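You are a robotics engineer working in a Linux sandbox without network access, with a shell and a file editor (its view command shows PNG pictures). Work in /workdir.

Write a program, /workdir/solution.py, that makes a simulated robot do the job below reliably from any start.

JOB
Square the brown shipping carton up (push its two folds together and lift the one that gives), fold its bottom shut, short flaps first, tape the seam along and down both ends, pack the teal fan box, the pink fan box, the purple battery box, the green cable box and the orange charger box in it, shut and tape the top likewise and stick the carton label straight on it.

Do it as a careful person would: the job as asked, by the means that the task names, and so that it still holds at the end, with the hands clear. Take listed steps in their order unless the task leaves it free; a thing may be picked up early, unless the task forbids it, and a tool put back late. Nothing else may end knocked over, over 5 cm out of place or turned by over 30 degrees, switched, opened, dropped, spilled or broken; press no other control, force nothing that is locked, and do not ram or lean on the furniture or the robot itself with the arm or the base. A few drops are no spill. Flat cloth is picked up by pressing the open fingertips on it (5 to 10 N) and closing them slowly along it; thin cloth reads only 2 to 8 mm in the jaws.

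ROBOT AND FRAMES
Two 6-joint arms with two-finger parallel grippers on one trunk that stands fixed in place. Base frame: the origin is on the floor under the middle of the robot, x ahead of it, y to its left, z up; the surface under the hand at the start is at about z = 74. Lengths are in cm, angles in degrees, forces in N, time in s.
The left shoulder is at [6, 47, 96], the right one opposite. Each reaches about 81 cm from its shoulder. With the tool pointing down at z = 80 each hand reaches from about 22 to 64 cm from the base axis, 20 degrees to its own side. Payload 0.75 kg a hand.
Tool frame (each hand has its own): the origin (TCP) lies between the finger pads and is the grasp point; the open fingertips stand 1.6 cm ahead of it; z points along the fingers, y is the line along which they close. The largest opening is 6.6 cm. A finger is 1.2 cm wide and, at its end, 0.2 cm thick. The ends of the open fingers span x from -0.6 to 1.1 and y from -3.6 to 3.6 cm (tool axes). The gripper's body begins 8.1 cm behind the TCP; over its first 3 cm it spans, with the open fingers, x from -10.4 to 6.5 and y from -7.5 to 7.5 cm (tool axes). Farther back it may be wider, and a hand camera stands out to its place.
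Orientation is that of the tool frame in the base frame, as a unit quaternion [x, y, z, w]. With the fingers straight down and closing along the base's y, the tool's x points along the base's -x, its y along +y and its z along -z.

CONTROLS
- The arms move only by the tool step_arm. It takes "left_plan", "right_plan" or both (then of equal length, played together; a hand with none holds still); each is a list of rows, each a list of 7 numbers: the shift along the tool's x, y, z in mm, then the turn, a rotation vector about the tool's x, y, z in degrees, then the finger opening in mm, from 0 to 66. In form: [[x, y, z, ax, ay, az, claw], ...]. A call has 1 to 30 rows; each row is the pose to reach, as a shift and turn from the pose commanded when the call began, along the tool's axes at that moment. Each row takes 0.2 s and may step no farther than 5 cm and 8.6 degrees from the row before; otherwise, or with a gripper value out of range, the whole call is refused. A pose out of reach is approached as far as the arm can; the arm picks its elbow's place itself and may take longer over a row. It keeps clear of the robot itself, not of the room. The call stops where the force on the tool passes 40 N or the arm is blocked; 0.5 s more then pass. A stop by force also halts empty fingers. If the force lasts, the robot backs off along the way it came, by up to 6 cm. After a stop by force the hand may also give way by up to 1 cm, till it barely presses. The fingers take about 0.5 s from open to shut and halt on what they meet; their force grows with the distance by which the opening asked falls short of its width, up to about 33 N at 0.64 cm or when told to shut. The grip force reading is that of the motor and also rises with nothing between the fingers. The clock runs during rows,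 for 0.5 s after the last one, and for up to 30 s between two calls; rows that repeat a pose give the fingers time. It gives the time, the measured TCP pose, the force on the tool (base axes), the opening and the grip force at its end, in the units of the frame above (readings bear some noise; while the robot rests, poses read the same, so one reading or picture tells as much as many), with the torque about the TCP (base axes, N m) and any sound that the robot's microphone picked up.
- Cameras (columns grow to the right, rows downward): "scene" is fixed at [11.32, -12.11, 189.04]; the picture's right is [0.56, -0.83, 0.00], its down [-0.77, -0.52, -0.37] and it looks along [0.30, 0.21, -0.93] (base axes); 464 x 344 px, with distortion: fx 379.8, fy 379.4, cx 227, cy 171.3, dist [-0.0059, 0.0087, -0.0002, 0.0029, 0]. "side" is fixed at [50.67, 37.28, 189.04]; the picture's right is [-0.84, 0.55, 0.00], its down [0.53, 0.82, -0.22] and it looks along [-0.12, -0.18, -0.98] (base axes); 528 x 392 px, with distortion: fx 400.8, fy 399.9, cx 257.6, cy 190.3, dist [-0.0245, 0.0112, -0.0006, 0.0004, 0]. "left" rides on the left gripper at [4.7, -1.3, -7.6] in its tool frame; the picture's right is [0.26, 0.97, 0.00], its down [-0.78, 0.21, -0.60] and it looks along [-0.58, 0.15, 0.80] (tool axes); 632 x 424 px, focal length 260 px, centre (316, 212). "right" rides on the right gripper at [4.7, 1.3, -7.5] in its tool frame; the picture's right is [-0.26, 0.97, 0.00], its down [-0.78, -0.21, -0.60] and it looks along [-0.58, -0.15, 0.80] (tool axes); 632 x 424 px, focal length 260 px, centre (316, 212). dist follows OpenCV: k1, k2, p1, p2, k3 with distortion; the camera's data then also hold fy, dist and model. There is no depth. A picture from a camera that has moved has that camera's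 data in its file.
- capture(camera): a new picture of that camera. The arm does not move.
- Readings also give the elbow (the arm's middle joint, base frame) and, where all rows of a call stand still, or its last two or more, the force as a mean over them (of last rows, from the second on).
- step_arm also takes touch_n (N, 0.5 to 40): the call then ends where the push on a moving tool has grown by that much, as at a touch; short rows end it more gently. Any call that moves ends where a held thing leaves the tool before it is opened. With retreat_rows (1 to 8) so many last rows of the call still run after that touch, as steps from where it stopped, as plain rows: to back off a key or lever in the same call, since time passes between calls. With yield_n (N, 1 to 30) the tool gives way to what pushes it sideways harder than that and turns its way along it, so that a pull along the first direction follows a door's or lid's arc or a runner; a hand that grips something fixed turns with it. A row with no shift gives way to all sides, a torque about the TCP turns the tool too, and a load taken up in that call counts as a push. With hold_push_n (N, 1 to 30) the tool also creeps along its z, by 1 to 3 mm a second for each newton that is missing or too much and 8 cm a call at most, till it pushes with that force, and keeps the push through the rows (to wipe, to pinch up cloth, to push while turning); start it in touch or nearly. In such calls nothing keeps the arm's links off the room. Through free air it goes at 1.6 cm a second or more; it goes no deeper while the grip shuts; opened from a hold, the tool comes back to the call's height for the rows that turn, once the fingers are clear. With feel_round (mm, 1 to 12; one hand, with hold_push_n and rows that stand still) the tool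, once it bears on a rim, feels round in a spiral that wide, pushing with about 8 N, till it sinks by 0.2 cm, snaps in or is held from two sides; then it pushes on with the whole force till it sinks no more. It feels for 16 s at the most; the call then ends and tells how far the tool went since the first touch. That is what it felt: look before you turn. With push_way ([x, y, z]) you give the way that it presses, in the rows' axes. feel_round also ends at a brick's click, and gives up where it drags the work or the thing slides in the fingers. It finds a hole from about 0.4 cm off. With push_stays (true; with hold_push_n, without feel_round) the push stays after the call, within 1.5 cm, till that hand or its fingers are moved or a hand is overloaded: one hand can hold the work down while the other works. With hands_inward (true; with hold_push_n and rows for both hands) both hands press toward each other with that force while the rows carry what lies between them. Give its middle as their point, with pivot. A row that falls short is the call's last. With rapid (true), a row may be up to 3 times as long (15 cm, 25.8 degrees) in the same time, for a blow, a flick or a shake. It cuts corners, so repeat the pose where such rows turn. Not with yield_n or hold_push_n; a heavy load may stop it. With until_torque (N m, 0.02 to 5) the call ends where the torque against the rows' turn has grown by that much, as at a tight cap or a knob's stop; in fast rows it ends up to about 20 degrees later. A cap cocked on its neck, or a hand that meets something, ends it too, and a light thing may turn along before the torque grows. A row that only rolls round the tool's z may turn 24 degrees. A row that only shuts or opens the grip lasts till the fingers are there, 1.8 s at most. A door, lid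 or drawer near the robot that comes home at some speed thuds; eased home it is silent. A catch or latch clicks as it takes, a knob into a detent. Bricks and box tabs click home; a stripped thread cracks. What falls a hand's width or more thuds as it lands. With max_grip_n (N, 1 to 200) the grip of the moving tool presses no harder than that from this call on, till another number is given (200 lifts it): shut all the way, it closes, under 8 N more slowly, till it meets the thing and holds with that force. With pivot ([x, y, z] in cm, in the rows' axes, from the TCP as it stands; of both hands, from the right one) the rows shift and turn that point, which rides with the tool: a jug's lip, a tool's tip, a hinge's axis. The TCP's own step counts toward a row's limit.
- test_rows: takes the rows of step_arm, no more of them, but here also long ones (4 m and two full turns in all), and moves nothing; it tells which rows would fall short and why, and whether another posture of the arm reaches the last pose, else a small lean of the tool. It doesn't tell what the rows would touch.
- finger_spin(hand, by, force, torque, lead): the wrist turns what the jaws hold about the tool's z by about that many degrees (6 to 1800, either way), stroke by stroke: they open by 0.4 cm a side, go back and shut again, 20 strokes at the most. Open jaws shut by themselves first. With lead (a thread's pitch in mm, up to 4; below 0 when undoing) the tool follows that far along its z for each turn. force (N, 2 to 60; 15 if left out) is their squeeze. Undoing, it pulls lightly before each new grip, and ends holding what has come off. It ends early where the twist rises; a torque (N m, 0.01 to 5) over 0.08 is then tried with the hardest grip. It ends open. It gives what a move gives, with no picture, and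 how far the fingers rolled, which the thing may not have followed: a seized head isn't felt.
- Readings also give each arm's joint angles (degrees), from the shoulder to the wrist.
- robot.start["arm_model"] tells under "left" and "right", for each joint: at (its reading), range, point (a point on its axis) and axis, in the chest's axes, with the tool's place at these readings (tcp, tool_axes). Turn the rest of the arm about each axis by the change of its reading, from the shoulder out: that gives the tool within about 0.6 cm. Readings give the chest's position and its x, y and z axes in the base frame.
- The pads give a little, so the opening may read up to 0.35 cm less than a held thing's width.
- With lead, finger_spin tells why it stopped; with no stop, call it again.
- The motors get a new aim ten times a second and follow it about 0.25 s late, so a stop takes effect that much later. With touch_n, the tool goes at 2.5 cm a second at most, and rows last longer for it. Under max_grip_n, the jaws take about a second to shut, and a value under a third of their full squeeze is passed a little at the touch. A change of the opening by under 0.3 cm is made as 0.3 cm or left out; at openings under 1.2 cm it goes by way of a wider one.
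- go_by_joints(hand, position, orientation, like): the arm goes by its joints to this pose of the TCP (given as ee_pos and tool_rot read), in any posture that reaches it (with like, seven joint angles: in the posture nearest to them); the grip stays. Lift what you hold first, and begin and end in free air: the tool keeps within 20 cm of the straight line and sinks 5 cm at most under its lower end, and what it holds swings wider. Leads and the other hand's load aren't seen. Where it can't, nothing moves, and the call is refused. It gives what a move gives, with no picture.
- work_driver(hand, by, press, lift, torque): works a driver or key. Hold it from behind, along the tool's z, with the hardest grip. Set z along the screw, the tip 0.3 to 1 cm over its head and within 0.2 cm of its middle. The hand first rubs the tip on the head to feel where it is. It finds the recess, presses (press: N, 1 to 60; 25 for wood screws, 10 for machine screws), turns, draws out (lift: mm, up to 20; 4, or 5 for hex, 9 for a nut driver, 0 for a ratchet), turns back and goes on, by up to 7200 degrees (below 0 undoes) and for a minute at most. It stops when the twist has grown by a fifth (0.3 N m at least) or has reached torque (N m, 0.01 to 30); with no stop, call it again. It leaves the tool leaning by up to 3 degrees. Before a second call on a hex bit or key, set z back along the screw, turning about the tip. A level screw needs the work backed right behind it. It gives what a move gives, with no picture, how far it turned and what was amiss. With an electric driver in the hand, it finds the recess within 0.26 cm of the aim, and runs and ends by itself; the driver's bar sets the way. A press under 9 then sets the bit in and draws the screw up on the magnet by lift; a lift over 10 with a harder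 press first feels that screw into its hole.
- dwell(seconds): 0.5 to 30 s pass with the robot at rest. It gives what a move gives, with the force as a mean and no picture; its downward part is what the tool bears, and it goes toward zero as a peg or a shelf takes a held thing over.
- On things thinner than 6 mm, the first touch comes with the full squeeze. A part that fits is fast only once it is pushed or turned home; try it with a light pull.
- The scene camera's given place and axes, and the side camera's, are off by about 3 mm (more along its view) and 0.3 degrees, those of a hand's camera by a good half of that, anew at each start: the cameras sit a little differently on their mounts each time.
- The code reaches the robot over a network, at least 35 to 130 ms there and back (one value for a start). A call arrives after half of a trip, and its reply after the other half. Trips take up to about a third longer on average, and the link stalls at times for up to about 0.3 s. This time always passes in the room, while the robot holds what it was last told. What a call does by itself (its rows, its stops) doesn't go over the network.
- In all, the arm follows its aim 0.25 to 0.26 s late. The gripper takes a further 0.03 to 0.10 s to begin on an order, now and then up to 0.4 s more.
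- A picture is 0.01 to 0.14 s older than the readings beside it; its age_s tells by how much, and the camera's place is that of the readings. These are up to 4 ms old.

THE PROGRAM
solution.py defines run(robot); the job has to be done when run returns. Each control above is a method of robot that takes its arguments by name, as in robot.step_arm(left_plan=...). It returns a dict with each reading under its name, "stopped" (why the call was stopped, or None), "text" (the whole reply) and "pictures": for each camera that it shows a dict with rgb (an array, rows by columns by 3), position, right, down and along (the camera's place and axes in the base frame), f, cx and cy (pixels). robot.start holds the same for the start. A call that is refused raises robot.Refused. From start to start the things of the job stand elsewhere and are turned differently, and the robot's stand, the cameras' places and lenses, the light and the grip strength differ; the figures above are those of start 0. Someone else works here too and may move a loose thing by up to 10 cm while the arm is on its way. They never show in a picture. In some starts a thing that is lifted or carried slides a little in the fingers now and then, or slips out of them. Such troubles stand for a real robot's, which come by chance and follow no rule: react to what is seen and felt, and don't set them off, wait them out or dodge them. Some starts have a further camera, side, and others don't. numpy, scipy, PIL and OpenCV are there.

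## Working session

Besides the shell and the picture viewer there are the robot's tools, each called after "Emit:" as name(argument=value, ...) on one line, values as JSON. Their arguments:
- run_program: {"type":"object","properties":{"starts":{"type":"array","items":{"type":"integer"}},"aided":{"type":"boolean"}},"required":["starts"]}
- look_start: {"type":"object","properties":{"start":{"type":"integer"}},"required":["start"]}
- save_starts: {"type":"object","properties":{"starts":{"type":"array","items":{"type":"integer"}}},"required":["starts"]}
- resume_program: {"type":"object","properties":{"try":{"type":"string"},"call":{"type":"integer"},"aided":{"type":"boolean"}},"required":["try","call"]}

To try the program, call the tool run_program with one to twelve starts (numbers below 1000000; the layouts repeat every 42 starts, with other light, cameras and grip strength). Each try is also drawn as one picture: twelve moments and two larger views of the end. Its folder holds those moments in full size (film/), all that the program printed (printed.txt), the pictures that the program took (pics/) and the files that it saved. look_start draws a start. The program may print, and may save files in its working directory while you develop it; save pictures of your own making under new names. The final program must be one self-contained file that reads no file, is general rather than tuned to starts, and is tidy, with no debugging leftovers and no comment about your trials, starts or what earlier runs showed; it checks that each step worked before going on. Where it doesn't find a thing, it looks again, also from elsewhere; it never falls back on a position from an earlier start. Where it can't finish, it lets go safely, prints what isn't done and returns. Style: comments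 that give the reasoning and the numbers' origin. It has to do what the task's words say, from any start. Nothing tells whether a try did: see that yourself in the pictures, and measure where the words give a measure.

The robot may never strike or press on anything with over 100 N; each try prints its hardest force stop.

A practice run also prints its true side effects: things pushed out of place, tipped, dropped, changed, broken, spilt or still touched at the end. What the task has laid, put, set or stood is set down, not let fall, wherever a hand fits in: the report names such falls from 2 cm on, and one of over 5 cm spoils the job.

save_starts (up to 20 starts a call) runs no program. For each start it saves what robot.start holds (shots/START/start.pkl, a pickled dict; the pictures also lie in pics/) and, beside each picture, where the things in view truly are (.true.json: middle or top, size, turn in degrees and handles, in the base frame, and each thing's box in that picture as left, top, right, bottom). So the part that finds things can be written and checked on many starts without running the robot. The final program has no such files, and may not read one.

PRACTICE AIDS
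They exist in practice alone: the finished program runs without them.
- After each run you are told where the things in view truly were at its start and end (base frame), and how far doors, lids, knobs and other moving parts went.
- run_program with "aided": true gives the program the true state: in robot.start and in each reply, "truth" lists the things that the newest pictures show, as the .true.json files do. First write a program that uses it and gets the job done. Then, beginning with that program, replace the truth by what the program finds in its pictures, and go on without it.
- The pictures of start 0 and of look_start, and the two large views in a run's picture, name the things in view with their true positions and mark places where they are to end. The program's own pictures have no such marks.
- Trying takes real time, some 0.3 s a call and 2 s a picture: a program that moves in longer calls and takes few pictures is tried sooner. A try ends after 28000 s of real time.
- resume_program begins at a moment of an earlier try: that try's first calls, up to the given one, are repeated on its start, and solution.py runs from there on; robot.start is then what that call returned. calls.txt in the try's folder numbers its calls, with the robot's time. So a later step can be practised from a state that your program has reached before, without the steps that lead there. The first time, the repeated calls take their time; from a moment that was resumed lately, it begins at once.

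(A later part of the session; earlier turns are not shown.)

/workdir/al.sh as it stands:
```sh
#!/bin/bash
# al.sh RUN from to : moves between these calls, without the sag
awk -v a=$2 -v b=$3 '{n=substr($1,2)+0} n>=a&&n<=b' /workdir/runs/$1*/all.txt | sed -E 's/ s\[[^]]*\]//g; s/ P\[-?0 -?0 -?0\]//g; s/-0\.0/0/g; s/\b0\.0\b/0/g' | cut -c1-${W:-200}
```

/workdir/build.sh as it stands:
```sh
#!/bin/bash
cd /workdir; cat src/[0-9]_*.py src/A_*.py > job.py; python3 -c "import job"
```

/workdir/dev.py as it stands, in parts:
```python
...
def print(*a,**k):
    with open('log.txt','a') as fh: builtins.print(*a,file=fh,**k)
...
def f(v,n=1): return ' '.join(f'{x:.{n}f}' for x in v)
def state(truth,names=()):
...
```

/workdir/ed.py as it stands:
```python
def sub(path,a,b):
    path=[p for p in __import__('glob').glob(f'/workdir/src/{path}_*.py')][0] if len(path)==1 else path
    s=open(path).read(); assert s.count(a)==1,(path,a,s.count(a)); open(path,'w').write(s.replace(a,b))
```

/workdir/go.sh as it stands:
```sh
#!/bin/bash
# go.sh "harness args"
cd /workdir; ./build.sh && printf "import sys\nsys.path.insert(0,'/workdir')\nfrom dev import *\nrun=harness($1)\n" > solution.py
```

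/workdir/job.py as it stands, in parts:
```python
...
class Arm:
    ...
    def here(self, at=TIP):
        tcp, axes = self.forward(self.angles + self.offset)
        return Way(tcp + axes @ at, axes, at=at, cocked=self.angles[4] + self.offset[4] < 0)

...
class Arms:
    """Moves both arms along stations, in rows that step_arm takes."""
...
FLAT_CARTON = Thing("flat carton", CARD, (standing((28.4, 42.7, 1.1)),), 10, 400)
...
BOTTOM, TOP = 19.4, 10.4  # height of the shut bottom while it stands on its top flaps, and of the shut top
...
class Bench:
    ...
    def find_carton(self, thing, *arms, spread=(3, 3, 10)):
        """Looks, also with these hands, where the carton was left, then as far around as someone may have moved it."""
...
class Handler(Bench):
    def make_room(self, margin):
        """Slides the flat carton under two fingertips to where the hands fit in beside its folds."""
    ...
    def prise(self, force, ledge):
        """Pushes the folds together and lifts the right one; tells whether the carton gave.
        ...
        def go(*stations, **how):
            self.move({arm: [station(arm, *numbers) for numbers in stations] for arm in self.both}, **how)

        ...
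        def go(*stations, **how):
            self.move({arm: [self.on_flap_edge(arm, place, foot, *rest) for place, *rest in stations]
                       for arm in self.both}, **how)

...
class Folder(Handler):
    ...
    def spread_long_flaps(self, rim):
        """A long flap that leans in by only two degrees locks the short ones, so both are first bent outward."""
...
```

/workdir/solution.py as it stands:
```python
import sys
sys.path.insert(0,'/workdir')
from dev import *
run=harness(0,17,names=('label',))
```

```bash
cd /workdir; cat src/6_flaps.py src/3_things.py
```

```text
# ---------------------------------------------------------------------------------------------
# Folding the flaps
# ---------------------------------------------------------------------------------------------

def on_flap(hinge, inward, angle, radius, off):
    """The point `off` outside a flap that is folded in by `angle` from upright."""
    return hinge + radius * (sin(angle) * inward + cos(angle) * Z) + off * (sin(angle) * Z - cos(angle) * inward)


class Folder(Handler):
    """`rim` is the height of the long flaps' folds; those of the short ones lie a card's thickness lower."""

    def tip(self, point, azimuth, dip, roll=0, claw=0.0, down=0.0):
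        """A hand in the carton's frame. Of an open one the finger farther from the robot is placed."""
        return Way(self.carton(*point), self.carton.axes @ pointing(azimuth, dip, roll), claw, -down * Z,
                   vec(0, -np.sign(azimuth) * claw / 2, TIP[2]))

    def on_long(self, rim, side, angle, y, radius, dip, roll=0, claw=OPEN, force=3.0):
        """The outer fingertip on the far (side 1) or near long flap, pushing square to it."""
        hinge = vec(side * (WIDE - BOARD), y, rim)
        way = self.tip(on_flap(hinge, -side * X, angle, radius, 0.4), -90 * side, dip, roll, claw)
        return replace(way, at=vec(0, claw / 2, TIP[2]), push=self.carton.axes @ on_flap(0 * Z, -side * X, angle, 0, -force))

    def spread_long_flaps(self, rim):
        """A long flap that leans in by only two degrees locks the short ones, so both are first bent outward."""
        def station(arm, angle, radius=7.4, force=0.0):
            hinge, inward = vec(arm.side * (WIDE - BOARD), 0, rim), -arm.side * X
            way = self.tip(on_flap(hinge, inward, angle, radius, -0.6), -90 * arm.side, 57)
            return arm.reaching(replace(way, push=self.carton.axes @ on_flap(0 * Z, inward, angle, 0, force)))

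        self.move({arm: station(arm, 15, 12.5) for arm in self.both}, swing=True)
        self.move({arm: [station(arm, 18, 10.5), station(arm, 18), station(arm, 5), station(arm, -5, force=5),
                         station(arm, -15, force=5)] for arm in self.both}, step=1.5, hold=2)
        self.move({arm: [station(arm, 10), station(arm, 10, 12.5)] for arm in self.both}, step=1.5)

    def crease_short_flaps(self, rim):
        """Folds both in at once, so that the pushes cancel, and holds them past level to set."""
        def station(arm, angle, radius=6.5, off=0.5):
            point = on_flap(vec(0, arm.side * (LONG - BOARD), rim - BOARD), -arm.side * Y, angle, radius, off)
            return self.tip(point, -90 * arm.side, 56)

        self.move({arm: station(arm, 0, 13, 3.5) for arm in self.both}, swing=True)
        self.move({arm: [station(arm, 0, 7, 3.5), *(station(arm, a) for a in np.linspace(0, 106, 10))]
                   for arm in self.both}, step=1.5, touching=True)
        self.arms.wait(4)
        self.move({arm: [station(arm, 90, 6, 1), station(arm, 90, 4, 8)] for arm in self.both}, step=2)

    def fold_near_flap(self, rim):
        """The short flaps spring up by 30 degrees or more and would jam the long ones. So each hand holds
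        one down, and the right hand's free finger starts the near long flap over them. The carton is
        so light that a flap only folds while one of the hands presses it onto the table.
        """
        left, right = self.both

        def on_short(height, down=0.0):
            return self.tip((4, LONG - 4.5, rim + height), -90, 30, down=down)

        def astride(x, height, roll, claw=OPEN, deep=3.6, down=0.0):
            return self.tip((x, deep + BOARD - LONG, rim + height), 90, 30, roll, claw, down)

        self.move({left: on_short(9), right: astride(-4.5, 10, 0, OPEN, -3)}, swing=True)
        self.move({left: [on_short(7), on_short(5)], right: [astride(-4.5, 7, 0, deep=-3), astride(-4.5, 4.5, 0, deep=2)]})
        # Behind their tips the fingers bear on the end walls' rims.
        self.move({left: [on_short(-0.8), on_short(-1.1, 14)],
                   right: [astride(-4.5, -0.8, 0), astride(-4.5, -1.1, 0, down=12)]}, step=1.2, hold=1)
        # The inner finger rolls on the rim like a wheel, so that it does not drag the carton.
        self.move({right: [astride(x, height, roll, claw, down=12) for x, height, roll, claw in (
            (-4.1, -0.8, 30, OPEN), (-3.6, -0.5, 60, OPEN), (-3.1, -0.3, 85, OPEN), (-3, -0.3, 85, 5.6),
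            (-3, -0.3, 85, 4.6))]}, step=0.8, turn=6)
        # Under 45 degrees the short flaps would wedge it, so the outer finger stays on it all the way down.
        self.move({right: [self.on_long(rim, -1, angle, -6.7, 6.6, 30, roll, claw) for angle, roll, claw in (
            (57, 75, 4.4), (59, 55, 4.8), (61, 45, 5.3), (63, 35, 5.8), (75, 15, 5.8), (85, 0, 5.8))]}, step=0.8, turn=6)
        self.move({right: [self.on_long(rim, -1, 90, -6.7, 6.4, 40, -10, claw, 5) for claw in (5.8, 4.4, 3, 1.5, 0)]},
                  step=0.8, turn=6)

    def press_long_flaps(self, rim):
        """Let go untaped, both spring up by 45 degrees; they go down again together, so that the pushes cancel."""
        def station(arm, angle, y, radius, dip, force):
            return self.on_long(rim, arm.side, angle, y * arm.side, radius, dip, claw=0, force=force)

        self.move({arm: station(arm, -10, 2, 13, 56, 0) for arm in self.both}, swing=True)
        self.move({arm: [station(arm, *numbers) for numbers in (
            (-10, 2, 7, 56, 0), (20, 2, 7, 56, 0), (45, 2, 6.8, 54, 3), (70, 4, 6.5, 48, 5), (90, 6.7, 6.4, 40, 5))]
            for arm in self.both}, step=1.2)

    def fold_far_flap(self, rim):
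        """Begins with the right fingertips on the near flap, and ends with the left ones on both, astride the seam.

        The far one takes some 6 N, more than the table's friction holds, so the right hand backs the near wall.
        """
        left, right = self.both

        def backing(x, roll, claw=OPEN, down=5.0):
            return self.tip((x, -3, rim + 0.4), 90, 45, roll, claw, down)

        self.move({right: [*(backing(-4.8, 10, claw) for claw in (0, 1.6, 3.2, 4.8, OPEN)), backing(-4.8, -22),
                           backing(-3.9, -22, down=12)]}, step=0.8, turn=6)
        self.move({left: [replace(left.way.shifted(3 * Z), push=0 * Z), self.tip((4, 17, rim + 8), -90, 48),
                          *(self.on_long(rim, 1, -20, y, 7.8, 58, force=0) for y in (17, 0))]}, step=2)
        fold = [self.on_long(rim, 1, angle, y, radius, dip, force=force) for angle, y, radius, dip, force in (
            (-5, 0, 7.6, 58, 0), (10, 0, 7.6, 58, 4), (25, 0, 7.6, 58, 5), (40, 0, 7.6, 58, 5), (55, 0, 7.3, 58, 5),
            (70, 2, 6.8, 55, 5), (85, 6, 6.2, 48, 4), (90, 7.5, 5.8, 40, 12))]
        self.move({left: fold, right: [replace(right.way, push=right.way.push - way.push * (0.6, 0.6, 0)) for way in fold]},
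                  step=1.2)
        free = backing(-4.5, 0, down=0).shifted(2.5 * Z)
        self.move({right: [free, free.backed(9)]}, step=2)

    def shut(self, top):
        rim = top - BOARD
        if self.folded:
            self.find_carton(carton(top + 3, 0.5), *self.both)
            self.press_long_flaps(rim)
        else:
            self.find_carton(carton(rim + FLAP, 0.4), *self.both)
            before = self.carton
            self.spread_long_flaps(rim)
            self.crease_short_flaps(rim)
            self.find_carton(creased(top), *self.both)
            print('creased', before, self.carton)
            if self.carton.distance(before) > 2.5:
                raise Trouble("a short flap has pushed the carton along instead of folding")
            self.fold_near_flap(rim)
            self.folded = True
        self.fold_far_flap(rim)


# ---------------------------------------------------------------------------------------------
# The things. Sizes are measured on them; each has its own frame, with heights above the table.
# ---------------------------------------------------------------------------------------------

def table_grid(height):
    """Points a cm apart over the part of the table that the hands reach."""
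    x, y = np.meshgrid(np.arange(14.0, 76), np.arange(-56.0, 70), indexing="ij")
    return np.dstack([x, y, np.full_like(x, TABLE + height)])


@dataclass(frozen=True)
class Thing:
    name: str
    paint: tuple        # its colours, and those that show where it is not
    parts: tuple        # its coloured parts, each a convex cloud of points
    patch: float        # half the width of the first part, by which it is sought
    area: float         # cm2 of its colours that a clear view shows at least
    period: float = 180
    share: float = 0.75  # of the outline that has its colours at least

    def shape(self, x, y, yaw):
        return placed(Place(x, y, yaw), *self.parts)

    def refine(self, views, guess, spread=(2, 2, 8)):
        """Its place near the guess, or None if what is there does not look like it."""
        x, y, yaw = fit(views, self.paint, self.shape, (guess.x, guess.y, guess.yaw), spread)
        share, area = evidence(views, self.paint, self.shape(x, y, yaw))
        return Place(x, y, wrap(yaw, self.period)) if share > self.share and area > self.area else None

    def search(self, views, allowed=lambda points: True):
        """Its place anywhere on the table. Steep views count most, as low ones smear it along their line."""
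        middle = self.parts[0].mean(0)
        grid = table_grid(middle[2])
        seen = sum(view.sample(view.mask(*self.paint[0]), grid) * view.axes[2, 2] ** 2 for view in views)
        spots = cv2.GaussianBlur(seen, (0, 0), self.patch) - cv2.GaussianBlur(seen, (0, 0), 2 * self.patch)
        spots *= allowed(grid)
        for _ in range(3):
            spot = grid[np.unravel_index(spots.argmax(), spots.shape)]
            guesses = [Place(*spot[:2], yaw).moved(*-middle[:2]) for yaw in np.arange(0, self.period, 6)]
            guess = max(guesses, key=lambda place: cover(views, self.paint, placed(place, *self.parts)))
            place = self.refine(views, guess, (1 + self.patch, 1 + self.patch, 15))
            if place:
                return place
            spots[np.linalg.norm(grid - spot, axis=2) < 2 * self.patch] = 0
        return None


def standing(size):
    return block(vec(*size), (0, 0, size[2] / 2))


FAN, SMALL, CHARGER = (18.4, 5.9, 6.6), (7.2, 4.0, 2.4), (7.0, 4.2, 3.4)
SIZES = dict(teal=FAN, pink=FAN, purple=SMALL, green=SMALL, orange=CHARGER)
BOXES = {colour: Thing(colour + " box", ((colour,), ("table",)), (standing(size),), size[1] / 2,
                       0.25 * size[0] * size[1]) for colour, size in SIZES.items()}

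# From near by, over the dark table, a hand camera overexposes them, the orange one to a pale brown.
PALE_BOXES = {colour: replace(box, paint=(("brown" if colour == "orange" else colour, "white"), ("table",)))
              for colour, box in BOXES.items()}

CARD = ("brown",), ("table", "white")
FLAT_CARTON = Thing("flat carton", CARD, (standing((28.4, 42.7, 1.1)),), 10, 400)

# The tape gun lies on its side, x from the handle to the nose; its roll's hub and its handle are red.
GUN = Thing("tape gun", (("red",), ("table", "brown", "white")),
            (disc(3.7, (3.63, 0.85, 5.3)), block(vec(13.0, 2.15, 2.85), (-8.85, -1.8, 2.85))), 3, 35, 360)

LABEL_SIZE, LABEL_HEIGHT = vec(11.4, 7.6, 0), 7.5
LABEL = Thing("label", (("white",), ("table", "dark")), (block(LABEL_SIZE, (0, 0, LABEL_HEIGHT)),), 3, 40)

# The squared carton, x across it and y along its seams: half its outer size, and its panels.
WIDE, LONG, WALL, FLAP = 9.35, 12.9, 10.1, 9.15
BOARD = 0.35  # the card's thickness; the folds lie in its inner face
BOTTOM, TOP = 19.4, 10.4  # height of the shut bottom while it stands on its top flaps, and of the shut top


def upper_edge(side, angle):
    """Of the carton lying open toward the robot, its end walls at `angle` to the table (90 is square)."""
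    across = 2 * (WIDE - BOARD)
    return vec(0, side * (LONG - BOARD + BOARD * sin(angle)) - across * cos(angle), 2 * BOARD + across * sin(angle))


def tube(x, y, yaw, angle):
    section = [vec(0, LONG, 0), vec(0, -LONG, 0), upper_edge(1, angle), upper_edge(-1, angle)]
    return placed(Place(x, y, yaw), np.array([p + X * k * (WALL / 2 + FLAP) for p in section for k in (-1, 0, 1)]))


def carton(height, share=0.75):
    """The square carton with an outline this high, as its flaps stand."""
    return Thing("carton", CARD, (standing((2 * WIDE, 2 * LONG, height)),), 8, 200, share=share)


def creased(top):
    """With only its long flaps standing."""
    flaps = (block(vec(BOARD, 2 * LONG, FLAP), (side * WIDE, 0, top + FLAP / 2 - BOARD)) for side in (-1, 1))
    return replace(carton(top, 0.5), parts=(*carton(top).parts, *flaps))


HEADSTAND, OPEN_CARTON = carton(WALL + 2 * FLAP, 0.4), carton(BOARD + WALL + FLAP, 0.5)


@dataclass(frozen=True)
class Block:
    """Something to keep clear of."""
    place: Place
    size: tuple

    def gap(self, points):
        beyond = np.abs(self.place.local(points)) - vec(*self.size) * (0.5, 0.5, 1)
        return np.linalg.norm(np.maximum(beyond, 0), axis=-1) + np.minimum(beyond.max(-1), 0)


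def gun_blocks(gun):
    """Handle, roll (as an eight-pointed star within its circle's reach) and nose."""
    return [Block(gun.moved(-8.0, -1.2), (14.8, 3.4, 4.3)), Block(gun.moved(12.5, -3.6), (5.7, 5.2, 5.6)),
            *(Block(gun.moved(3.63, 0.85, a), (10.9, 4.5, 5.8)) for a in (0, 45, 90, 135))]


def feeder_block(label):
    return Block(label.moved(2.6), (11.8, 12.0, LABEL_HEIGHT))


# The robot's own base plate and the arms' pedestals on it, with the margin that the robot keeps from them.
BASE = [Block(Place(0, 0), (35, 160, 9.7)), *(Block(Place(0, y), (35, 28, 14)) for y in (-47, 47))]
# The hand behind its fingers, in the tool's axes: their rail, the camera, the bracket opposite it, the wrist.
HAND_BODY = np.r_[block(vec(3.6, 15, 2.5), (0, 0, -9.35)), block(vec(2.3, 5, 2.2), (5.35, 0, -8.5)),
                  block(vec(4.9, 5.2, 4), (-7.95, 0, -11.5)), block(vec(6, 7, 6), (0, 0, -HAND))]


def clearance(tcp, axes, blocks):
    return min(b.gap(tcp + HAND_BODY @ axes.T).min() for b in blocks)
```

View /workdir/runs/133_start13/fail80.png

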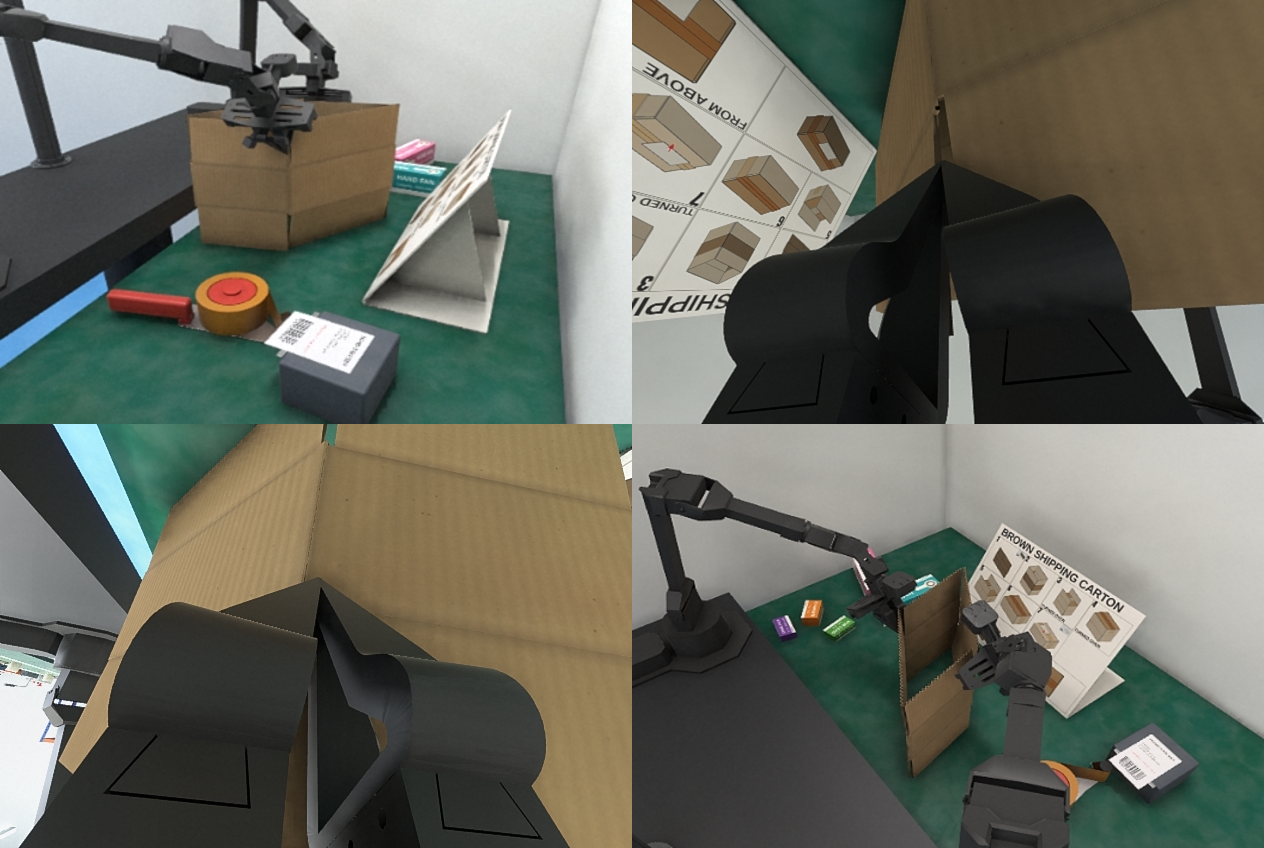

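```bash
cd /workdir; ./go.sh "3,3,ckpt='133_start13',log=(3,),peek=(3,),cams=('side','scene'),retry=False"; grep -n "^ *7[0-9]" runs/133_start13/calls.txt | cut -c1-120; ./al.sh 133_start13 71 77
```

```text
70:70 122.6 s capture
71:71 122.7 s capture
72:72 125.5 s step_arm
73:73 128.5 s step_arm
74:74 130.4 s step_arm
75:75 132.3 s step_arm
76:76 136.2 s step_arm
77:77 136.2 s capture
78:78 136.3 s capture
79:79 136.4 s capture
#72 spread_long_flaps:1320 L p[42.2 4.7 104.2] e[-0.2 0.2 -0.7] F[-4 4 -2] o0.00 R p[31.8 4.0 104.5] e[-0.2 -0.1 -0.5] F[-4 -6 -2] o0.00
#73 spread_long_flaps:1321 L p[47.9 4.8 100.0] e[0.4 0 -0.3] P[5 0 -1] F[-10 3 1] o0.00 R p[26.8 3.9 99.9] e[0 0.2 -0.5] P[-5 -0 -1] F[7 7 1] o0.00
#74 spread_long_flaps:1323 L p[43.4 4.4 104.5] e[0 -0.2 -0.8] F[1 -0 -3] o0.00 R p[31.1 4.1 105.1] e[0.1 0.1 -0.1] F[-4 -4 -3] o0.00
#75 crease_short_flaps:1331 L p[36.4 20.3 106.7] e[0 -0.1 1.0] F[4 -2 2] o0.00 R p[37.9 -11.8 105.6] e[-0.1 0 -0.1] F[4 5 1] o0.00
#76 crease_short_flaps:1332 L p[38.8 12.8 92.4] e[0 0 0] F[-2 4 3] o0.00 R p[42.3 -4.5 96.1] e[0 0 0] F[0 -1 -2] o0.00
```

Emit:
resume_program(try="133_start13", call=71, aided=true)

```text
start 13: the program ran to its end; ended at 137 s after 21 calls; force stops 1, the hardest at 47 N; side effects: set carton left is still touched; set carton right bottom is still touched; picture: runs/134_start13/film.png
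truly, at the start (base frame, cm): brown shipping carton middle [31.7, 21.4, 74.2], turned -85.0 degrees; teal fan box middle [54.3, 35.9, 77.3], turned 176.0 degrees; brown shipping carton inside top [27.3, 21.0, 83.3], turned -85.0 degrees; pink fan box middle [52.5, 50.7, 77.3], turned -108.0 degrees; purple battery box middle [24.6, 47.3, 75.2], turned 79.0 degrees; green cable box middle [35.6, 38.8, 75.2], turned -166.0 degrees; orange charger box middle [32.9, 48.0, 75.7], turned -128.0 degrees; carton label middle [59.6, -34.6, 81.5], turned -96.0 degrees; brown shipping carton back wall middle [33.1, 3.4, 75.2], turned to 178.0 degrees (shut 90.0, open 0.0); brown shipping carton back bottom flap middle [23.5, 2.7, 75.2], turned to 0.0 degrees (shut 90.0, open 0.0); brown shipping carton right wall middle [33.4, -0.1, 74.5], turned to 2.0 degrees (shut 90.0, open 0.0); brown shipping carton right bottom flap middle [24.2, -0.8, 74.5], turned to -0.0 degrees (shut 90.0, open 0.0); brown shipping carton back top flap middle [42.7, 4.2, 75.2], turned to 0.0 degrees (shut 90.0, open 0.0); brown shipping carton right top flap middle [42.6, 0.7, 74.5], turned to -0.0 degrees (shut 90.0, open 0.0); brown shipping carton front bottom flap middle [22.1, 20.6, 74.2], turned to 0.0 degrees (shut 90.0, open 0.0); brown shipping carton left wall middle [31.4, 24.9, 74.9], turned to 2.0 degrees (shut 90.0, open 0.0)
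truly, at the end (base frame, cm): brown shipping carton middle [31.2, 2.2, 88.1], turned -123.0 degrees; teal fan box middle [54.6, 35.9, 77.3], turned 177.0 degrees; brown shipping carton inside top [38.9, -2.7, 92.6], turned -123.0 degrees; pink fan box middle [52.5, 50.7, 77.3], turned -108.0 degrees; purple battery box middle [24.6, 47.3, 75.2], turned 79.0 degrees; green cable box middle [35.6, 38.8, 75.2], turned -166.0 degrees; orange charger box middle [32.9, 48.0, 75.7], turned -128.0 degrees; carton label middle [59.6, -34.6, 81.5], turned -96.0 degrees; brown shipping carton right bottom flap middle [33.4, -6.4, 97.4], turned to 2.9 degrees (shut 90.0, open 0.0); brown shipping carton left bottom flap middle [47.0, 14.6, 97.4], turned to 1.4 degrees (shut 90.0, open 0.0); brown shipping carton left wall middle [46.9, 14.7, 88.1], turned to 134.8 degrees (shut 90.0, open 0.0); brown shipping carton back bottom flap middle [49.2, 5.7, 97.8], turned to -1.1 degrees (shut 90.0, open 0.0); brown shipping carton front bottom flap middle [31.1, 2.3, 97.8], turned to -1.2 degrees (shut 90.0, open 0.0); brown shipping carton right wall middle [33.5, -6.7, 88.2], turned to 134.8 degrees (shut 90.0, open 0.0); brown shipping carton back wall middle [49.1, 5.8, 88.2], turned to 45.2 degrees (shut 90.0, open 0.0); brown shipping carton left top flap middle [46.9, 14.7, 78.9], turned to -0.7 degrees (shut 90.0, open 0.0)
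truly, parts that move: brown shipping carton back wall turns from 90 (shut) to 0 (open) degrees: 178 at the start, 45 to 178 on the way, 45.2 at the end; brown shipping carton back bottom flap turns from 90 (shut) to 0 (open) degrees: 0 at the start, -14.1 to 0 on the way, -1.1 at the end; brown shipping carton right wall turns from 90 (shut) to 0 (open) degrees: 2 at the start, 2 to 135 on the way, 134.8 at the end; brown shipping carton right bottom flap turns from 90 (shut) to 0 (open) degrees: -0 at the start, -2.9 to 2.9 on the way, 2.9 at the end; brown shipping carton back top flap turns from 90 (shut) to 0 (open) degrees: 0 at the start, 0 to 0.6 on the way, 0.2 at the end; brown shipping carton right top flap turns from 90 (shut) to 0 (open) degrees: -0 at the start, -0 to 0.2 on the way, 0.2 at the end; brown shipping carton front bottom flap turns from 90 (shut) to 0 (open) degrees: 0 at the start, -11.9 to 0.2 on the way, -1.2 at the end; brown shipping carton left wall turns from 90 (shut) to 0 (open) degrees: 2 at the start, 2 to 135 on the way, 134.8 at the end
```

```bash
cd /workdir; cut -c1-330 runs/134_start13/log.txt
```

```text
resumed, hands off by 0.03 C[27.9 4.7 88.1]-87/90 bbf-1 fbf-1 lbf-1 lw87 rbf-1 rw87
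#78 spread_long_flaps:1320 L e[-0.2 0.2 -0.7] F[-4 4 -2] o0.0 R e[-0.1 -0.0 -0.5] F[-3 -5 -2] o0.0 | C[27.9 4.7 88.1]-87/90 bbf-1 btf1 bw93 fbf-1 lbf-1 lw87 rbf-1 rw87
#81 spread_long_flaps:1321 L e[0.3 0.0 -0.3] F[-10 4 -0] o0.0 R e[-0.1 0.2 -0.4] F[8 8 1] o0.0 | C[27.6 4.3 88.1]-100/90 bbf-14 bw77 fbf-12 lbf-1 lw103 rbf-1 rw103
#84 spread_long_flaps:1323 L e[0.1 -0.1 -0.6] F[0 -1 -2] o0.0 R e[0.1 0.1 -0.1] F[-3 -6 -2] o0.0 | C[27.8 5.1 88.1]-101/90 bbf-1 bw79 fbf-1 lbf-1 lw101 rbf-1 rw101
#87 crease_short_flaps:1331 L e[-0.0 0.0 0.7] F[4 -2 2] o0.0 R e[-0.1 -0.2 -0.0] F[5 4 0] o0.0 | C[27.8 5.1 88.1]-101/90 bbf-1 bw79 fbf-1 lbf-1 lw101 rbf-1 rw101
   ! 88 {'stopped in row 16 (right hand)': 'the force on the tool passed its limit at 47 N (the readings'} [('38.1 14.1 93.6', '-1 0 3'), ('42.0 -5.3 98.4', '-4 -4 -2')]
#90 crease_short_flaps:1332 L e[0.0 0.0 0.0] F[-1 0 3] o0.0 R e[0.0 0.0 0.0] F[-4 -4 -2] o0.0 | C[31.2 2.2 88.2]-123/90 bbf-1 bw45 fbf-1 lbf1 ltf-1 lw135 rbf3 rw135
FAILED in 3 call 91 Trouble('the arm was stopped: stopped in row 16 (right hand): the force on the tool passed C[31.2 2.2 88.2]-123/90 bbf-1 bw45 fbf-1 lbf1 ltf-1 lw135 rbf3 rw135 ['<lambda>:1903', 'shut:1406', 'crease_short_flaps:1332', 'move:318']
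FAILED in 3 call 92 Trouble('the arm was stopped: stopped in row 16 (right hand): the force on the tool passed C[31.2 2.2 88.1]-123/90 bbf-1 bw45 fbf-1 lbf1 ltf-1 lw135 rbf3 rw135 ['watched:91', '<lambda>:1903', 'shut:1406', 'crease_short_flaps:1332', 'move:318']
```

View /workdir/runs/134_start13/peek0.png

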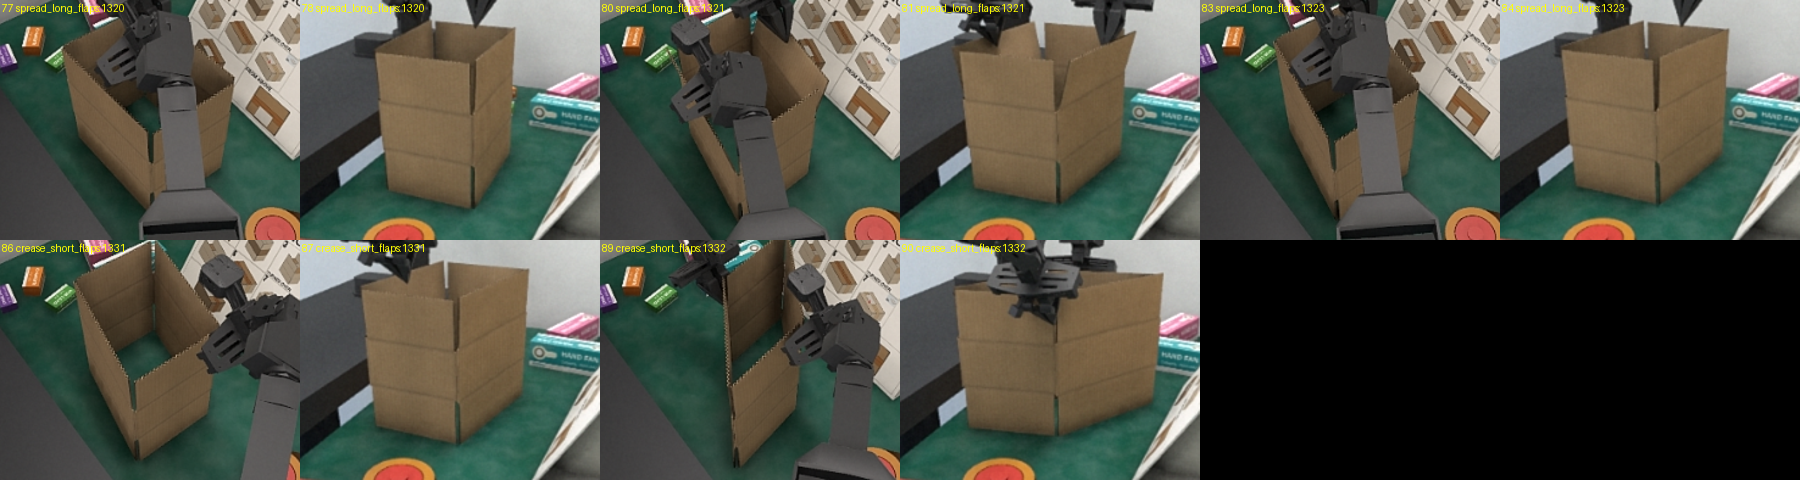

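View /workdir/runs/133_start0/fail70.png

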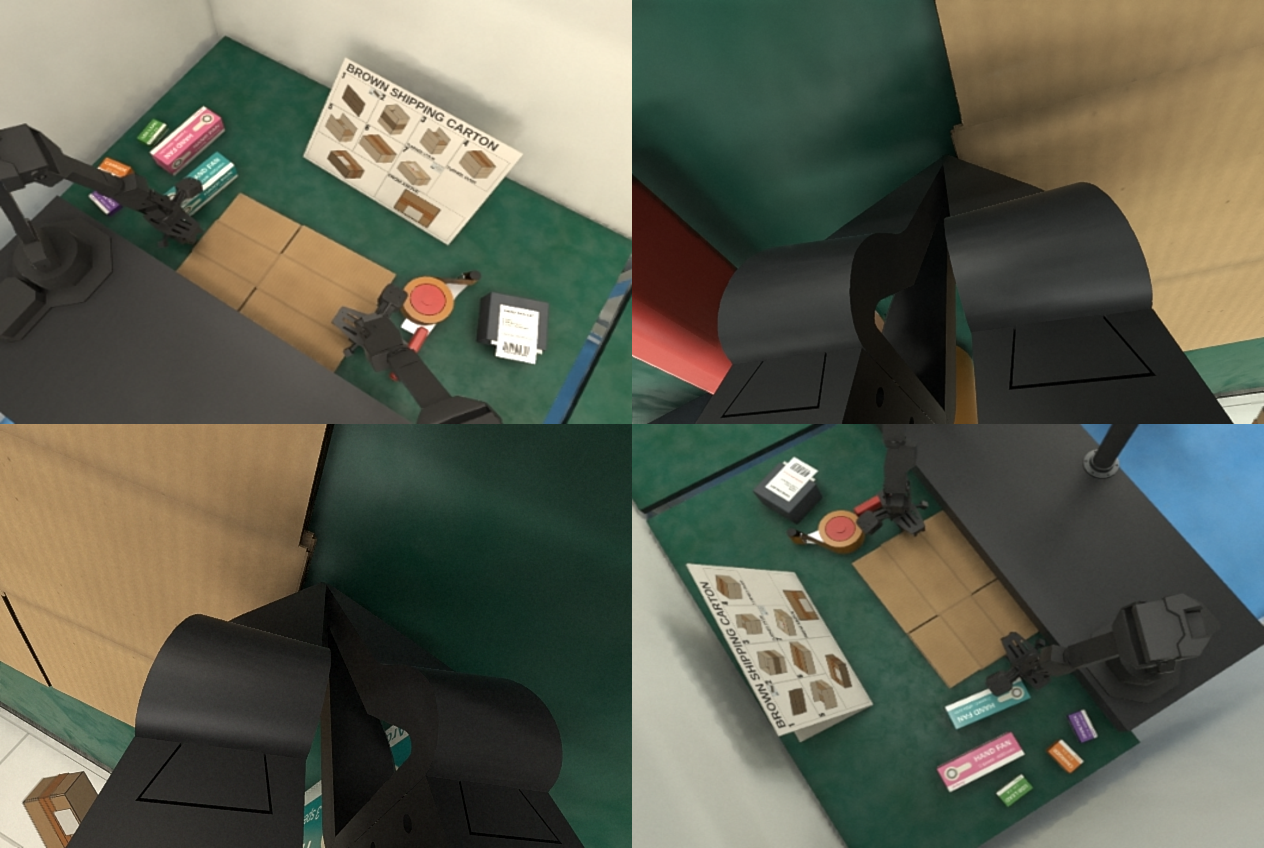

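```bash
cd /workdir; ./al.sh 133_start0 27 70; grep -n "^ *66 " runs/133_start0/calls.txt | cut -c1-300
```

```text
#31 make_room:996 L p[40.8 21.6 85.4] e[-0.2 0 -0.6] F[-4 3 0] o0.00 R p[39.6 -4.6 85.7] e[-0.1 -0.1 -0.3] F[-4 -6 -0] o0.00
#32 make_room:997 L p[41.1 21.4 77.1] e[0.1 -0.2 0.1] F[0 -0 2] o0.00 R p[39.9 -4.3 77.0] e[0.1 0.1 0] F[1 1 2] o0.00
#33 make_room:1000 L p[29.7 21.9 85.8] e[0 0.3 -0.2] F[-0 -0 -4] o0.00 R p[29.2 -4.8 85.4] e[0.1 -0.4 -0.6] F[1 1 -4] o0.00
#39 go:1035 L p[27.5 31.2 85.9] e[0.2 -0.2 0.2] F[-0 0 2] o0.00 R p[26.7 -13.7 86.0] e[0 -0.1 0] F[1 -1 1] o0.00
#40 go:1035 L p[27.4 31.5 75.7] e[0.2 0.1 0] F[0 -1 2] o0.00 R p[26.6 -13.5 76.1] e[-0.1 0.2 0] F[1 2 1] o0.00
#42 touch:327 L p[27.0 31.4 74.5] e[0 0 0] F[2 -2 -3] o0.00
#43 touch:327 L p[27.2 31.3 73.8] e[0 0 0] F[0 1 7] o0.00
#44 touch:327 L p[27.4 31.3 73.8] e[0 0 0] F[-1 2 8] o0.00
#45 prise:1048 L p[27.3 31.3 74.1] e[0.1 -0.1 0.2] F[-1 -1 -2] o0.00
#46 touch:327 R p[26.7 -13.6 73.7] e[0 0 0] F[-1 -1 0] o0.00
#47 touch:327 R p[26.9 -13.3 73.7] e[0 0 0] F[-2 -1 1] o0.00
#48 prise:1048 R p[26.7 -13.5 74.3] e[0 0.2 0.2] F[2 2 -3] o0.00
#49 go:1035 L p[27.5 30.5 73.9] e[0.3 0.1 0.3] P[-0 -22 -3] F[-3 28 -0] o0.00 R p[27.6 -12.3 75.9] e[0.8 0.3 0.2] P[0 22 0] F[3 -21 -2] o0.00
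#50 go:1035 L p[27.1 29.7 74.4] e[-0.1 -0.6 0.3] P[-0 -6 -1] F[2 -1 -3] o0.00 R p[26.4 -6.9 86.5] e[-0.4 0.8 0.7] P[0 6 0] F[0 2 -2] o0.00
#51 go:1035 L p[27.2 29.8 73.9] e[-0.1 -0.6 0.3] P[-0 -6 -1] F[-1 1 2] o0.00 R p[26.6 -11.5 74.7] e[-0.1 1.2 0.9] P[0 6 0] F[-2 -3 2] o0.00
#52 go:1035 L p[27.1 31.2 85.7] e[-0.1 -0.1 0.2] F[-1 0 -4] o0.00 R p[26.9 -13.7 86.0] e[0.2 0 0.2] F[1 0 -4] o0.00
#58 go:1035 L p[26.9 30.6 85.9] e[0.4 -0.1 0.2] F[1 -0 2] o0.00 R p[28.1 -14.2 86.2] e[0 0.2 0.2] F[-1 -1 1] o0.00
#59 go:1035 L p[26.4 30.7 75.7] e[-0.1 0 0] F[0 0 1] o0.00 R p[28.2 -14.3 76.2] e[0.1 0.1 0.1] F[0 0 2] o0.00
#60 touch:327 L p[26.6 30.7 73.8] e[0 0 0] F[-0 0 4] o0.00
#61 touch:327 L p[26.6 30.7 73.8] e[0 0 0] F[-1 -1 2] o0.00
#62 prise:1048 L p[26.5 30.7 73.8] e[0 0 0] F[3 -1 -2] o0.00
#63 touch:327 R p[28.0 -14.6 73.8] e[0 0 0] F[-1 -0 0] o0.00
#64 touch:327 R p[27.9 -14.7 73.7] e[0 0 0] F[-0 0 4] o0.00
#65 prise:1048 R p[27.8 -14.6 73.9] e[-0.3 -0.2 -0.2] F[0 0 -3] o0.00
#66 go:1035 L p[26.8 30.4 73.9] e[0 0 0] F[1 -1 1] o0.00 R p[27.9 -13.7 73.7] e[0 0 0] F[2 2 1] o0.00
66:66 101.2 s step_arm
```

```bash
cd /workdir; python3 - <<'E'
from ed import sub
sub('6',"""            self.spread_long_flaps(rim)
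""","""            if top == TOP:  # these flaps were its feet; the open tube's own would only shear it
                self.spread_long_flaps(rim)
""")
E
cat > exp1.py <<'E'
from dev import *
import dev
def custom(J,P):
    play=Arms.play
    def single(self,commands,**o):
        if any(a.way.push[1] for a in commands) and len(commands)==2 and abs(J.left.way.push[1])>5.5:
            n=len(list(commands.values())[0])
            for i in range(n):
                play(self,{a:r[i:i+1] for a,r in commands.items()},**o)
                print(P.n,i,*[f"{a.name[0].upper()} p[{f(a.here().point,2)}] F[{f(a.force,0)}] M[{f(P.last[a.name+'_moment'],2)}]" for a in commands],state(P.truth))
                if self.stopped: return
        else: play(self,commands,**o)
    Arms.play=single
    try:
        print('near',J.near)
        J.find_carton(FLAT_CARTON,*J.both); J.make_room(0.8); print(J.prise(22,0.25))
        J.find_carton(FLAT_CARTON,*J.both); J.make_room(1.5); print(J.prise(26,0.45))
    finally: Arms.play=play
E
./go.sh "1,1,ckpt='133_start0',custom=__import__('exp1').custom"
```

```text
(no output)
```

Emit:
resume_program(try="133_start0", call=26, aided=true)

```text
start 0: the program ran to its end; ended at 83 s after 32 calls; force stops 1, the hardest at 40 N; side effects: set carton back is still touched; picture: runs/135_start0/film.png
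truly, at the start (base frame, cm): brown shipping carton middle [40.9, 17.8, 74.2], turned -93.0 degrees; teal fan box middle [38.7, 37.8, 77.3], turned -7.0 degrees; brown shipping carton inside top [36.4, 18.0, 83.3], turned -93.0 degrees; pink fan box middle [48.0, 48.9, 77.3], turned 175.0 degrees; purple battery box middle [23.4, 54.9, 75.2], turned -101.0 degrees; green cable box middle [45.5, 59.1, 75.2], turned 5.0 degrees; orange charger box middle [31.3, 58.6, 75.7], turned -82.0 degrees; carton label middle [45.5, -39.3, 81.5], turned -68.0 degrees; brown shipping carton back bottom flap middle [30.4, 0.3, 75.2], turned to 0.0 degrees (shut 90.0, open 0.0); brown shipping carton back wall middle [40.0, -0.2, 75.2], turned to 178.0 degrees (shut 90.0, open 0.0); brown shipping carton front bottom flap middle [31.3, 18.2, 74.2], turned to 0.0 degrees (shut 90.0, open 0.0); brown shipping carton left bottom flap middle [31.8, 21.7, 74.9], turned to 0.0 degrees (shut 90.0, open 0.0); brown shipping carton back top flap middle [49.6, -0.7, 75.2], turned to 0.0 degrees (shut 90.0, open 0.0); brown shipping carton left wall middle [41.1, 21.3, 74.9], turned to 2.0 degrees (shut 90.0, open 0.0); brown shipping carton front top flap middle [50.5, 17.3, 74.2], turned to 0.0 degrees (shut 90.0, open 0.0); red tape gun middle [39.1, -21.9, 76.9], turned 2.0 degrees
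truly, at the end (base frame, cm): teal fan box middle [38.7, 38.0, 77.3], turned -8.0 degrees; brown shipping carton inside top [26.5, 18.2, 83.4], turned -92.0 degrees; pink fan box middle [48.0, 48.9, 77.3], turned 175.0 degrees; purple battery box middle [23.4, 54.9, 75.2], turned -101.0 degrees; green cable box middle [45.5, 59.1, 75.2], turned 5.0 degrees; orange charger box middle [31.3, 58.6, 75.7], turned -82.0 degrees; carton label middle [45.5, -39.3, 81.5], turned -68.0 degrees; brown shipping carton left wall middle [31.1, 21.6, 75.0], turned to 2.0 degrees (shut 90.0, open 0.0); brown shipping carton left bottom flap middle [21.9, 22.0, 75.0], turned to 0.0 degrees (shut 90.0, open 0.0); brown shipping carton right bottom flap middle [20.9, -3.0, 74.4], turned to 0.0 degrees (shut 90.0, open 0.0); brown shipping carton back wall middle [30.3, 0.1, 75.2], turned to 178.0 degrees (shut 90.0, open 0.0); brown shipping carton front bottom flap middle [21.3, 18.5, 74.3], turned to 0.0 degrees (shut 90.0, open 0.0); brown shipping carton back bottom flap middle [20.7, 0.5, 75.2], turned to 0.0 degrees (shut 90.0, open 0.0); brown shipping carton left top flap middle [40.3, 21.3, 75.0], turned to 0.0 degrees (shut 90.0, open 0.0); red tape gun middle [39.1, -21.9, 76.9], turned 2.0 degrees; brown shipping carton back top flap middle [39.9, -0.2, 75.2], turned to 0.0 degrees (shut 90.0, open 0.0)
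truly, parts that move: brown shipping carton back bottom flap turns from 90 (shut) to 0 (open) degrees: 0 at the start, 0 to 0 on the way, 0 at the end; brown shipping carton back wall turns from 90 (shut) to 0 (open) degrees: 178 at the start, 178 to 178 on the way, 178 at the end; brown shipping carton front bottom flap turns from 90 (shut) to 0 (open) degrees: 0 at the start, 0 to 0 on the way, 0 at the end; brown shipping carton left bottom flap turns from 90 (shut) to 0 (open) degrees: 0 at the start, 0 to 0 on the way, 0 at the end; brown shipping carton back top flap turns from 90 (shut) to 0 (open) degrees: 0 at the start, 0 to 0 on the way, 0 at the end; brown shipping carton left wall turns from 90 (shut) to 0 (open) degrees: 2 at the start, 2 to 2 on the way, 2 at the end; brown shipping carton front top flap turns from 90 (shut) to 0 (open) degrees: 0 at the start, 0 to 0 on the way, 0 at the end; brown shipping carton left top flap turns from 90 (shut) to 0 (open) degrees: 0 at the start, 0 to 0 on the way, 0 at the end
```

```bash
cd /workdir; cut -c1-300 runs/135_start0/log.txt; ./al.sh 135_start0 38 60
```

```text
resumed, hands off by 0.03 C[40.9 17.8 74.2]-93/0 bw178 lw2
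near 23.0
roomiest [29.4  8.5 -1.3] -3 16.6
roomiest [30.1  8.2 -0. ] -3 16.2
roomiest [30.1  8.7 -0.5] -3 12.7
   ! 49 {'stopped in row 8 (left hand)': 'the force on the tool changed by as much as was asked; the c'} [('26.9 31.9 76.1', '1 -0 -4'), ('27.1 -13.3 78.0', '0 1 0')]
   ! 50 {'stopped in row 7 (left hand)': 'the force on the tool changed by as much as was asked; the c'} [('27.4 31.6 75.6', '0 -1 1'), ('27.1 -13.3 78.0', '-0 -0 0')]
   ! 51 {'stopped in row 3 (left hand)': 'the force on the tool changed by as much as was asked; the c'} [('27.7 31.6 75.6', '0 -2 3'), ('27.1 -13.3 78.0', '1 1 0')]
   ! 53 {'stopped in row 15 (right hand)': 'the force on the tool changed by as much as was asked; the c'} [('27.3 31.7 75.8', '1 0 0'), ('27.0 -13.2 75.7', '-1 -2 2')]
   ! 54 {'stopped in row 4 (right hand)': 'the force on the tool changed by as much as was asked; the c'} [('27.3 31.7 75.8', '1 -0 -0'), ('27.0 -12.7 75.7', '-1 -2 2')]
level [-0.2 -0.2]
56 0 L p[27.55 31.14 73.82] F[-4 1 6] M[0.14 -0.05 -0.04] R p[27.08 -13.45 74.15] F[-0 -2 0] M[-0.12 0.04 0.01] bw178 lw2
57 1 L p[27.55 31.18 73.78] F[-8 12 18] M[0.17 0.20 -0.09] R p[27.19 -12.75 74.21] F[-2 -5 2] M[0.06 -0.03 0.00] bw178 lw2
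   ! 58 {'stopped in row 1 (left hand)': 'the force on the tool passed its limit at 40 N (the readings'} [('27.5 31.4 75.7', '1 1 2'), ('27.3 -12.0 76.2', '1 -0 1')]
58 2 L p[27.80 30.90 73.93] F[1 1 2] M[-0.03 0.06 -0.05] R p[27.33 -12.46 74.27] F[1 -0 1] M[-0.14 0.05 0.11] bw178 lw2
FAILED in 1 call 58 Trouble('the arm was stopped: stopped in row 1 (left hand): the force on the tool passed i bw178 lw2 ['custom:16', 'prise:1051', 'go:1035', 'move:318']
#39 make_room:996 L p[30.3 21.4 85.9] e[0 -0.3 -0.1] F[-0 0 2] o0.00 R p[29.8 -4.5 85.7] e[-0.1 -0.2 -0.3] F[-3 -6 -1] o0.00
#40 make_room:997 L p[30.5 21.6 77.0] e[0.2 0 0] F[1 -2 2] o0.00 R p[29.9 -4.1 77.1] e[0 0.3 0.1] F[-1 0 1] o0.00
#41 make_room:1000 L p[30.1 21.4 85.7] e[-0.1 0.2 -0.3] F[-0 0 -4] o0.00 R p[29.9 -5.1 85.3] e[-0.2 -0.3 -0.7] F[0 1 -3] o0.00
#47 go:1035 L p[27.6 31.1 85.8] e[0.2 -0.2 0.1] F[1 1 3] o0.00 R p[26.9 -13.6 86.0] e[-0.1 0.1 -0.1] F[-0 -1 2] o0.00
#48 go:1035 L p[27.4 31.3 75.8] e[0.1 0 0.1] F[0 -0 2] o0.00 R p[27.1 -13.8 76.2] e[0.2 0 0.1] F[0 0 2] o0.00
#49 touch:327 L p[27.2 31.3 74.3] e[0 0 0] F[1 -0 -4] o0.00
#50 touch:327 L p[27.7 31.1 73.8] e[0 0 0] F[0 -1 1] o0.00
#51 touch:327 L p[28.0 31.1 73.8] e[0 0 0] F[0 -2 3] o0.00
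#52 prise:1048 L p[27.7 31.1 74.0] e[0.4 -0.2 0.2] F[3 -1 -4] o0.00
#53 touch:327 R p[27.1 -13.6 73.8] e[0 0 0] F[-1 -2 2] o0.00
#54 touch:327 R p[27.1 -13.1 73.8] e[0 0 0] F[-1 -2 2] o0.00
#55 prise:1048 R p[27.0 -13.5 74.2] e[0.1 0.2 0.1] F[1 2 -4] o0.00
#58 go:1035 L p[27.8 30.9 73.9] e[0 0 0] F[1 1 2] o0.00 R p[27.3 -12.5 74.3] e[0 0 0] F[1 -0 1] o0.00
```

```bash
cd /workdir; python3 - <<'E'
from ed import sub
sub('5',"""            go((2, 0, 1, 0), (2, 2, 0, 0), (2, 8, 0, 0), (2, force, 0, 0), (8, force, 0, 0), step=0.6, hold=2)
""","""            # A leaning fingertip digs in if it slides on the table, so it comes down only at the fold.
            go((2, 0, 1, 0.6), (2, 1, 0, 0.6), (2, 2, 0, 0.6), (2, 2, 0, 0), (2, 8, 0, 0), (2, force, 0, 0),
               (8, force, 0, 0), step=0.5, hold=2)
""")
E
cat > exp1.py <<'E'
from dev import *
import dev
def custom(J,P):
    play=Arms.play
    def single(self,commands,**o):
        if any(a.way.push[1] for a in commands) and len(commands)==2 and abs(J.left.way.push[1])>5.5:
            n=len(list(commands.values())[0])
            for i in range(0,n,2):
                play(self,{a:r[i:i+2] for a,r in commands.items()},**o)
                print(P.n,i,*[f"{a.name[0].upper()} p[{f(a.here().point,2)}] F[{f(a.force,0)}]" for a in commands],state(P.truth))
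                if self.stopped: return
        else: play(self,commands,**o)
    Arms.play=single
    try:
        print('near',J.near)
        J.find_carton(FLAT_CARTON,*J.both); J.make_room(0.8); print(J.prise(22,0.25))
    finally: Arms.play=play
E
./go.sh "1,1,ckpt='133_start0',custom=__import__('exp1').custom"
```

```text
(no output)
```

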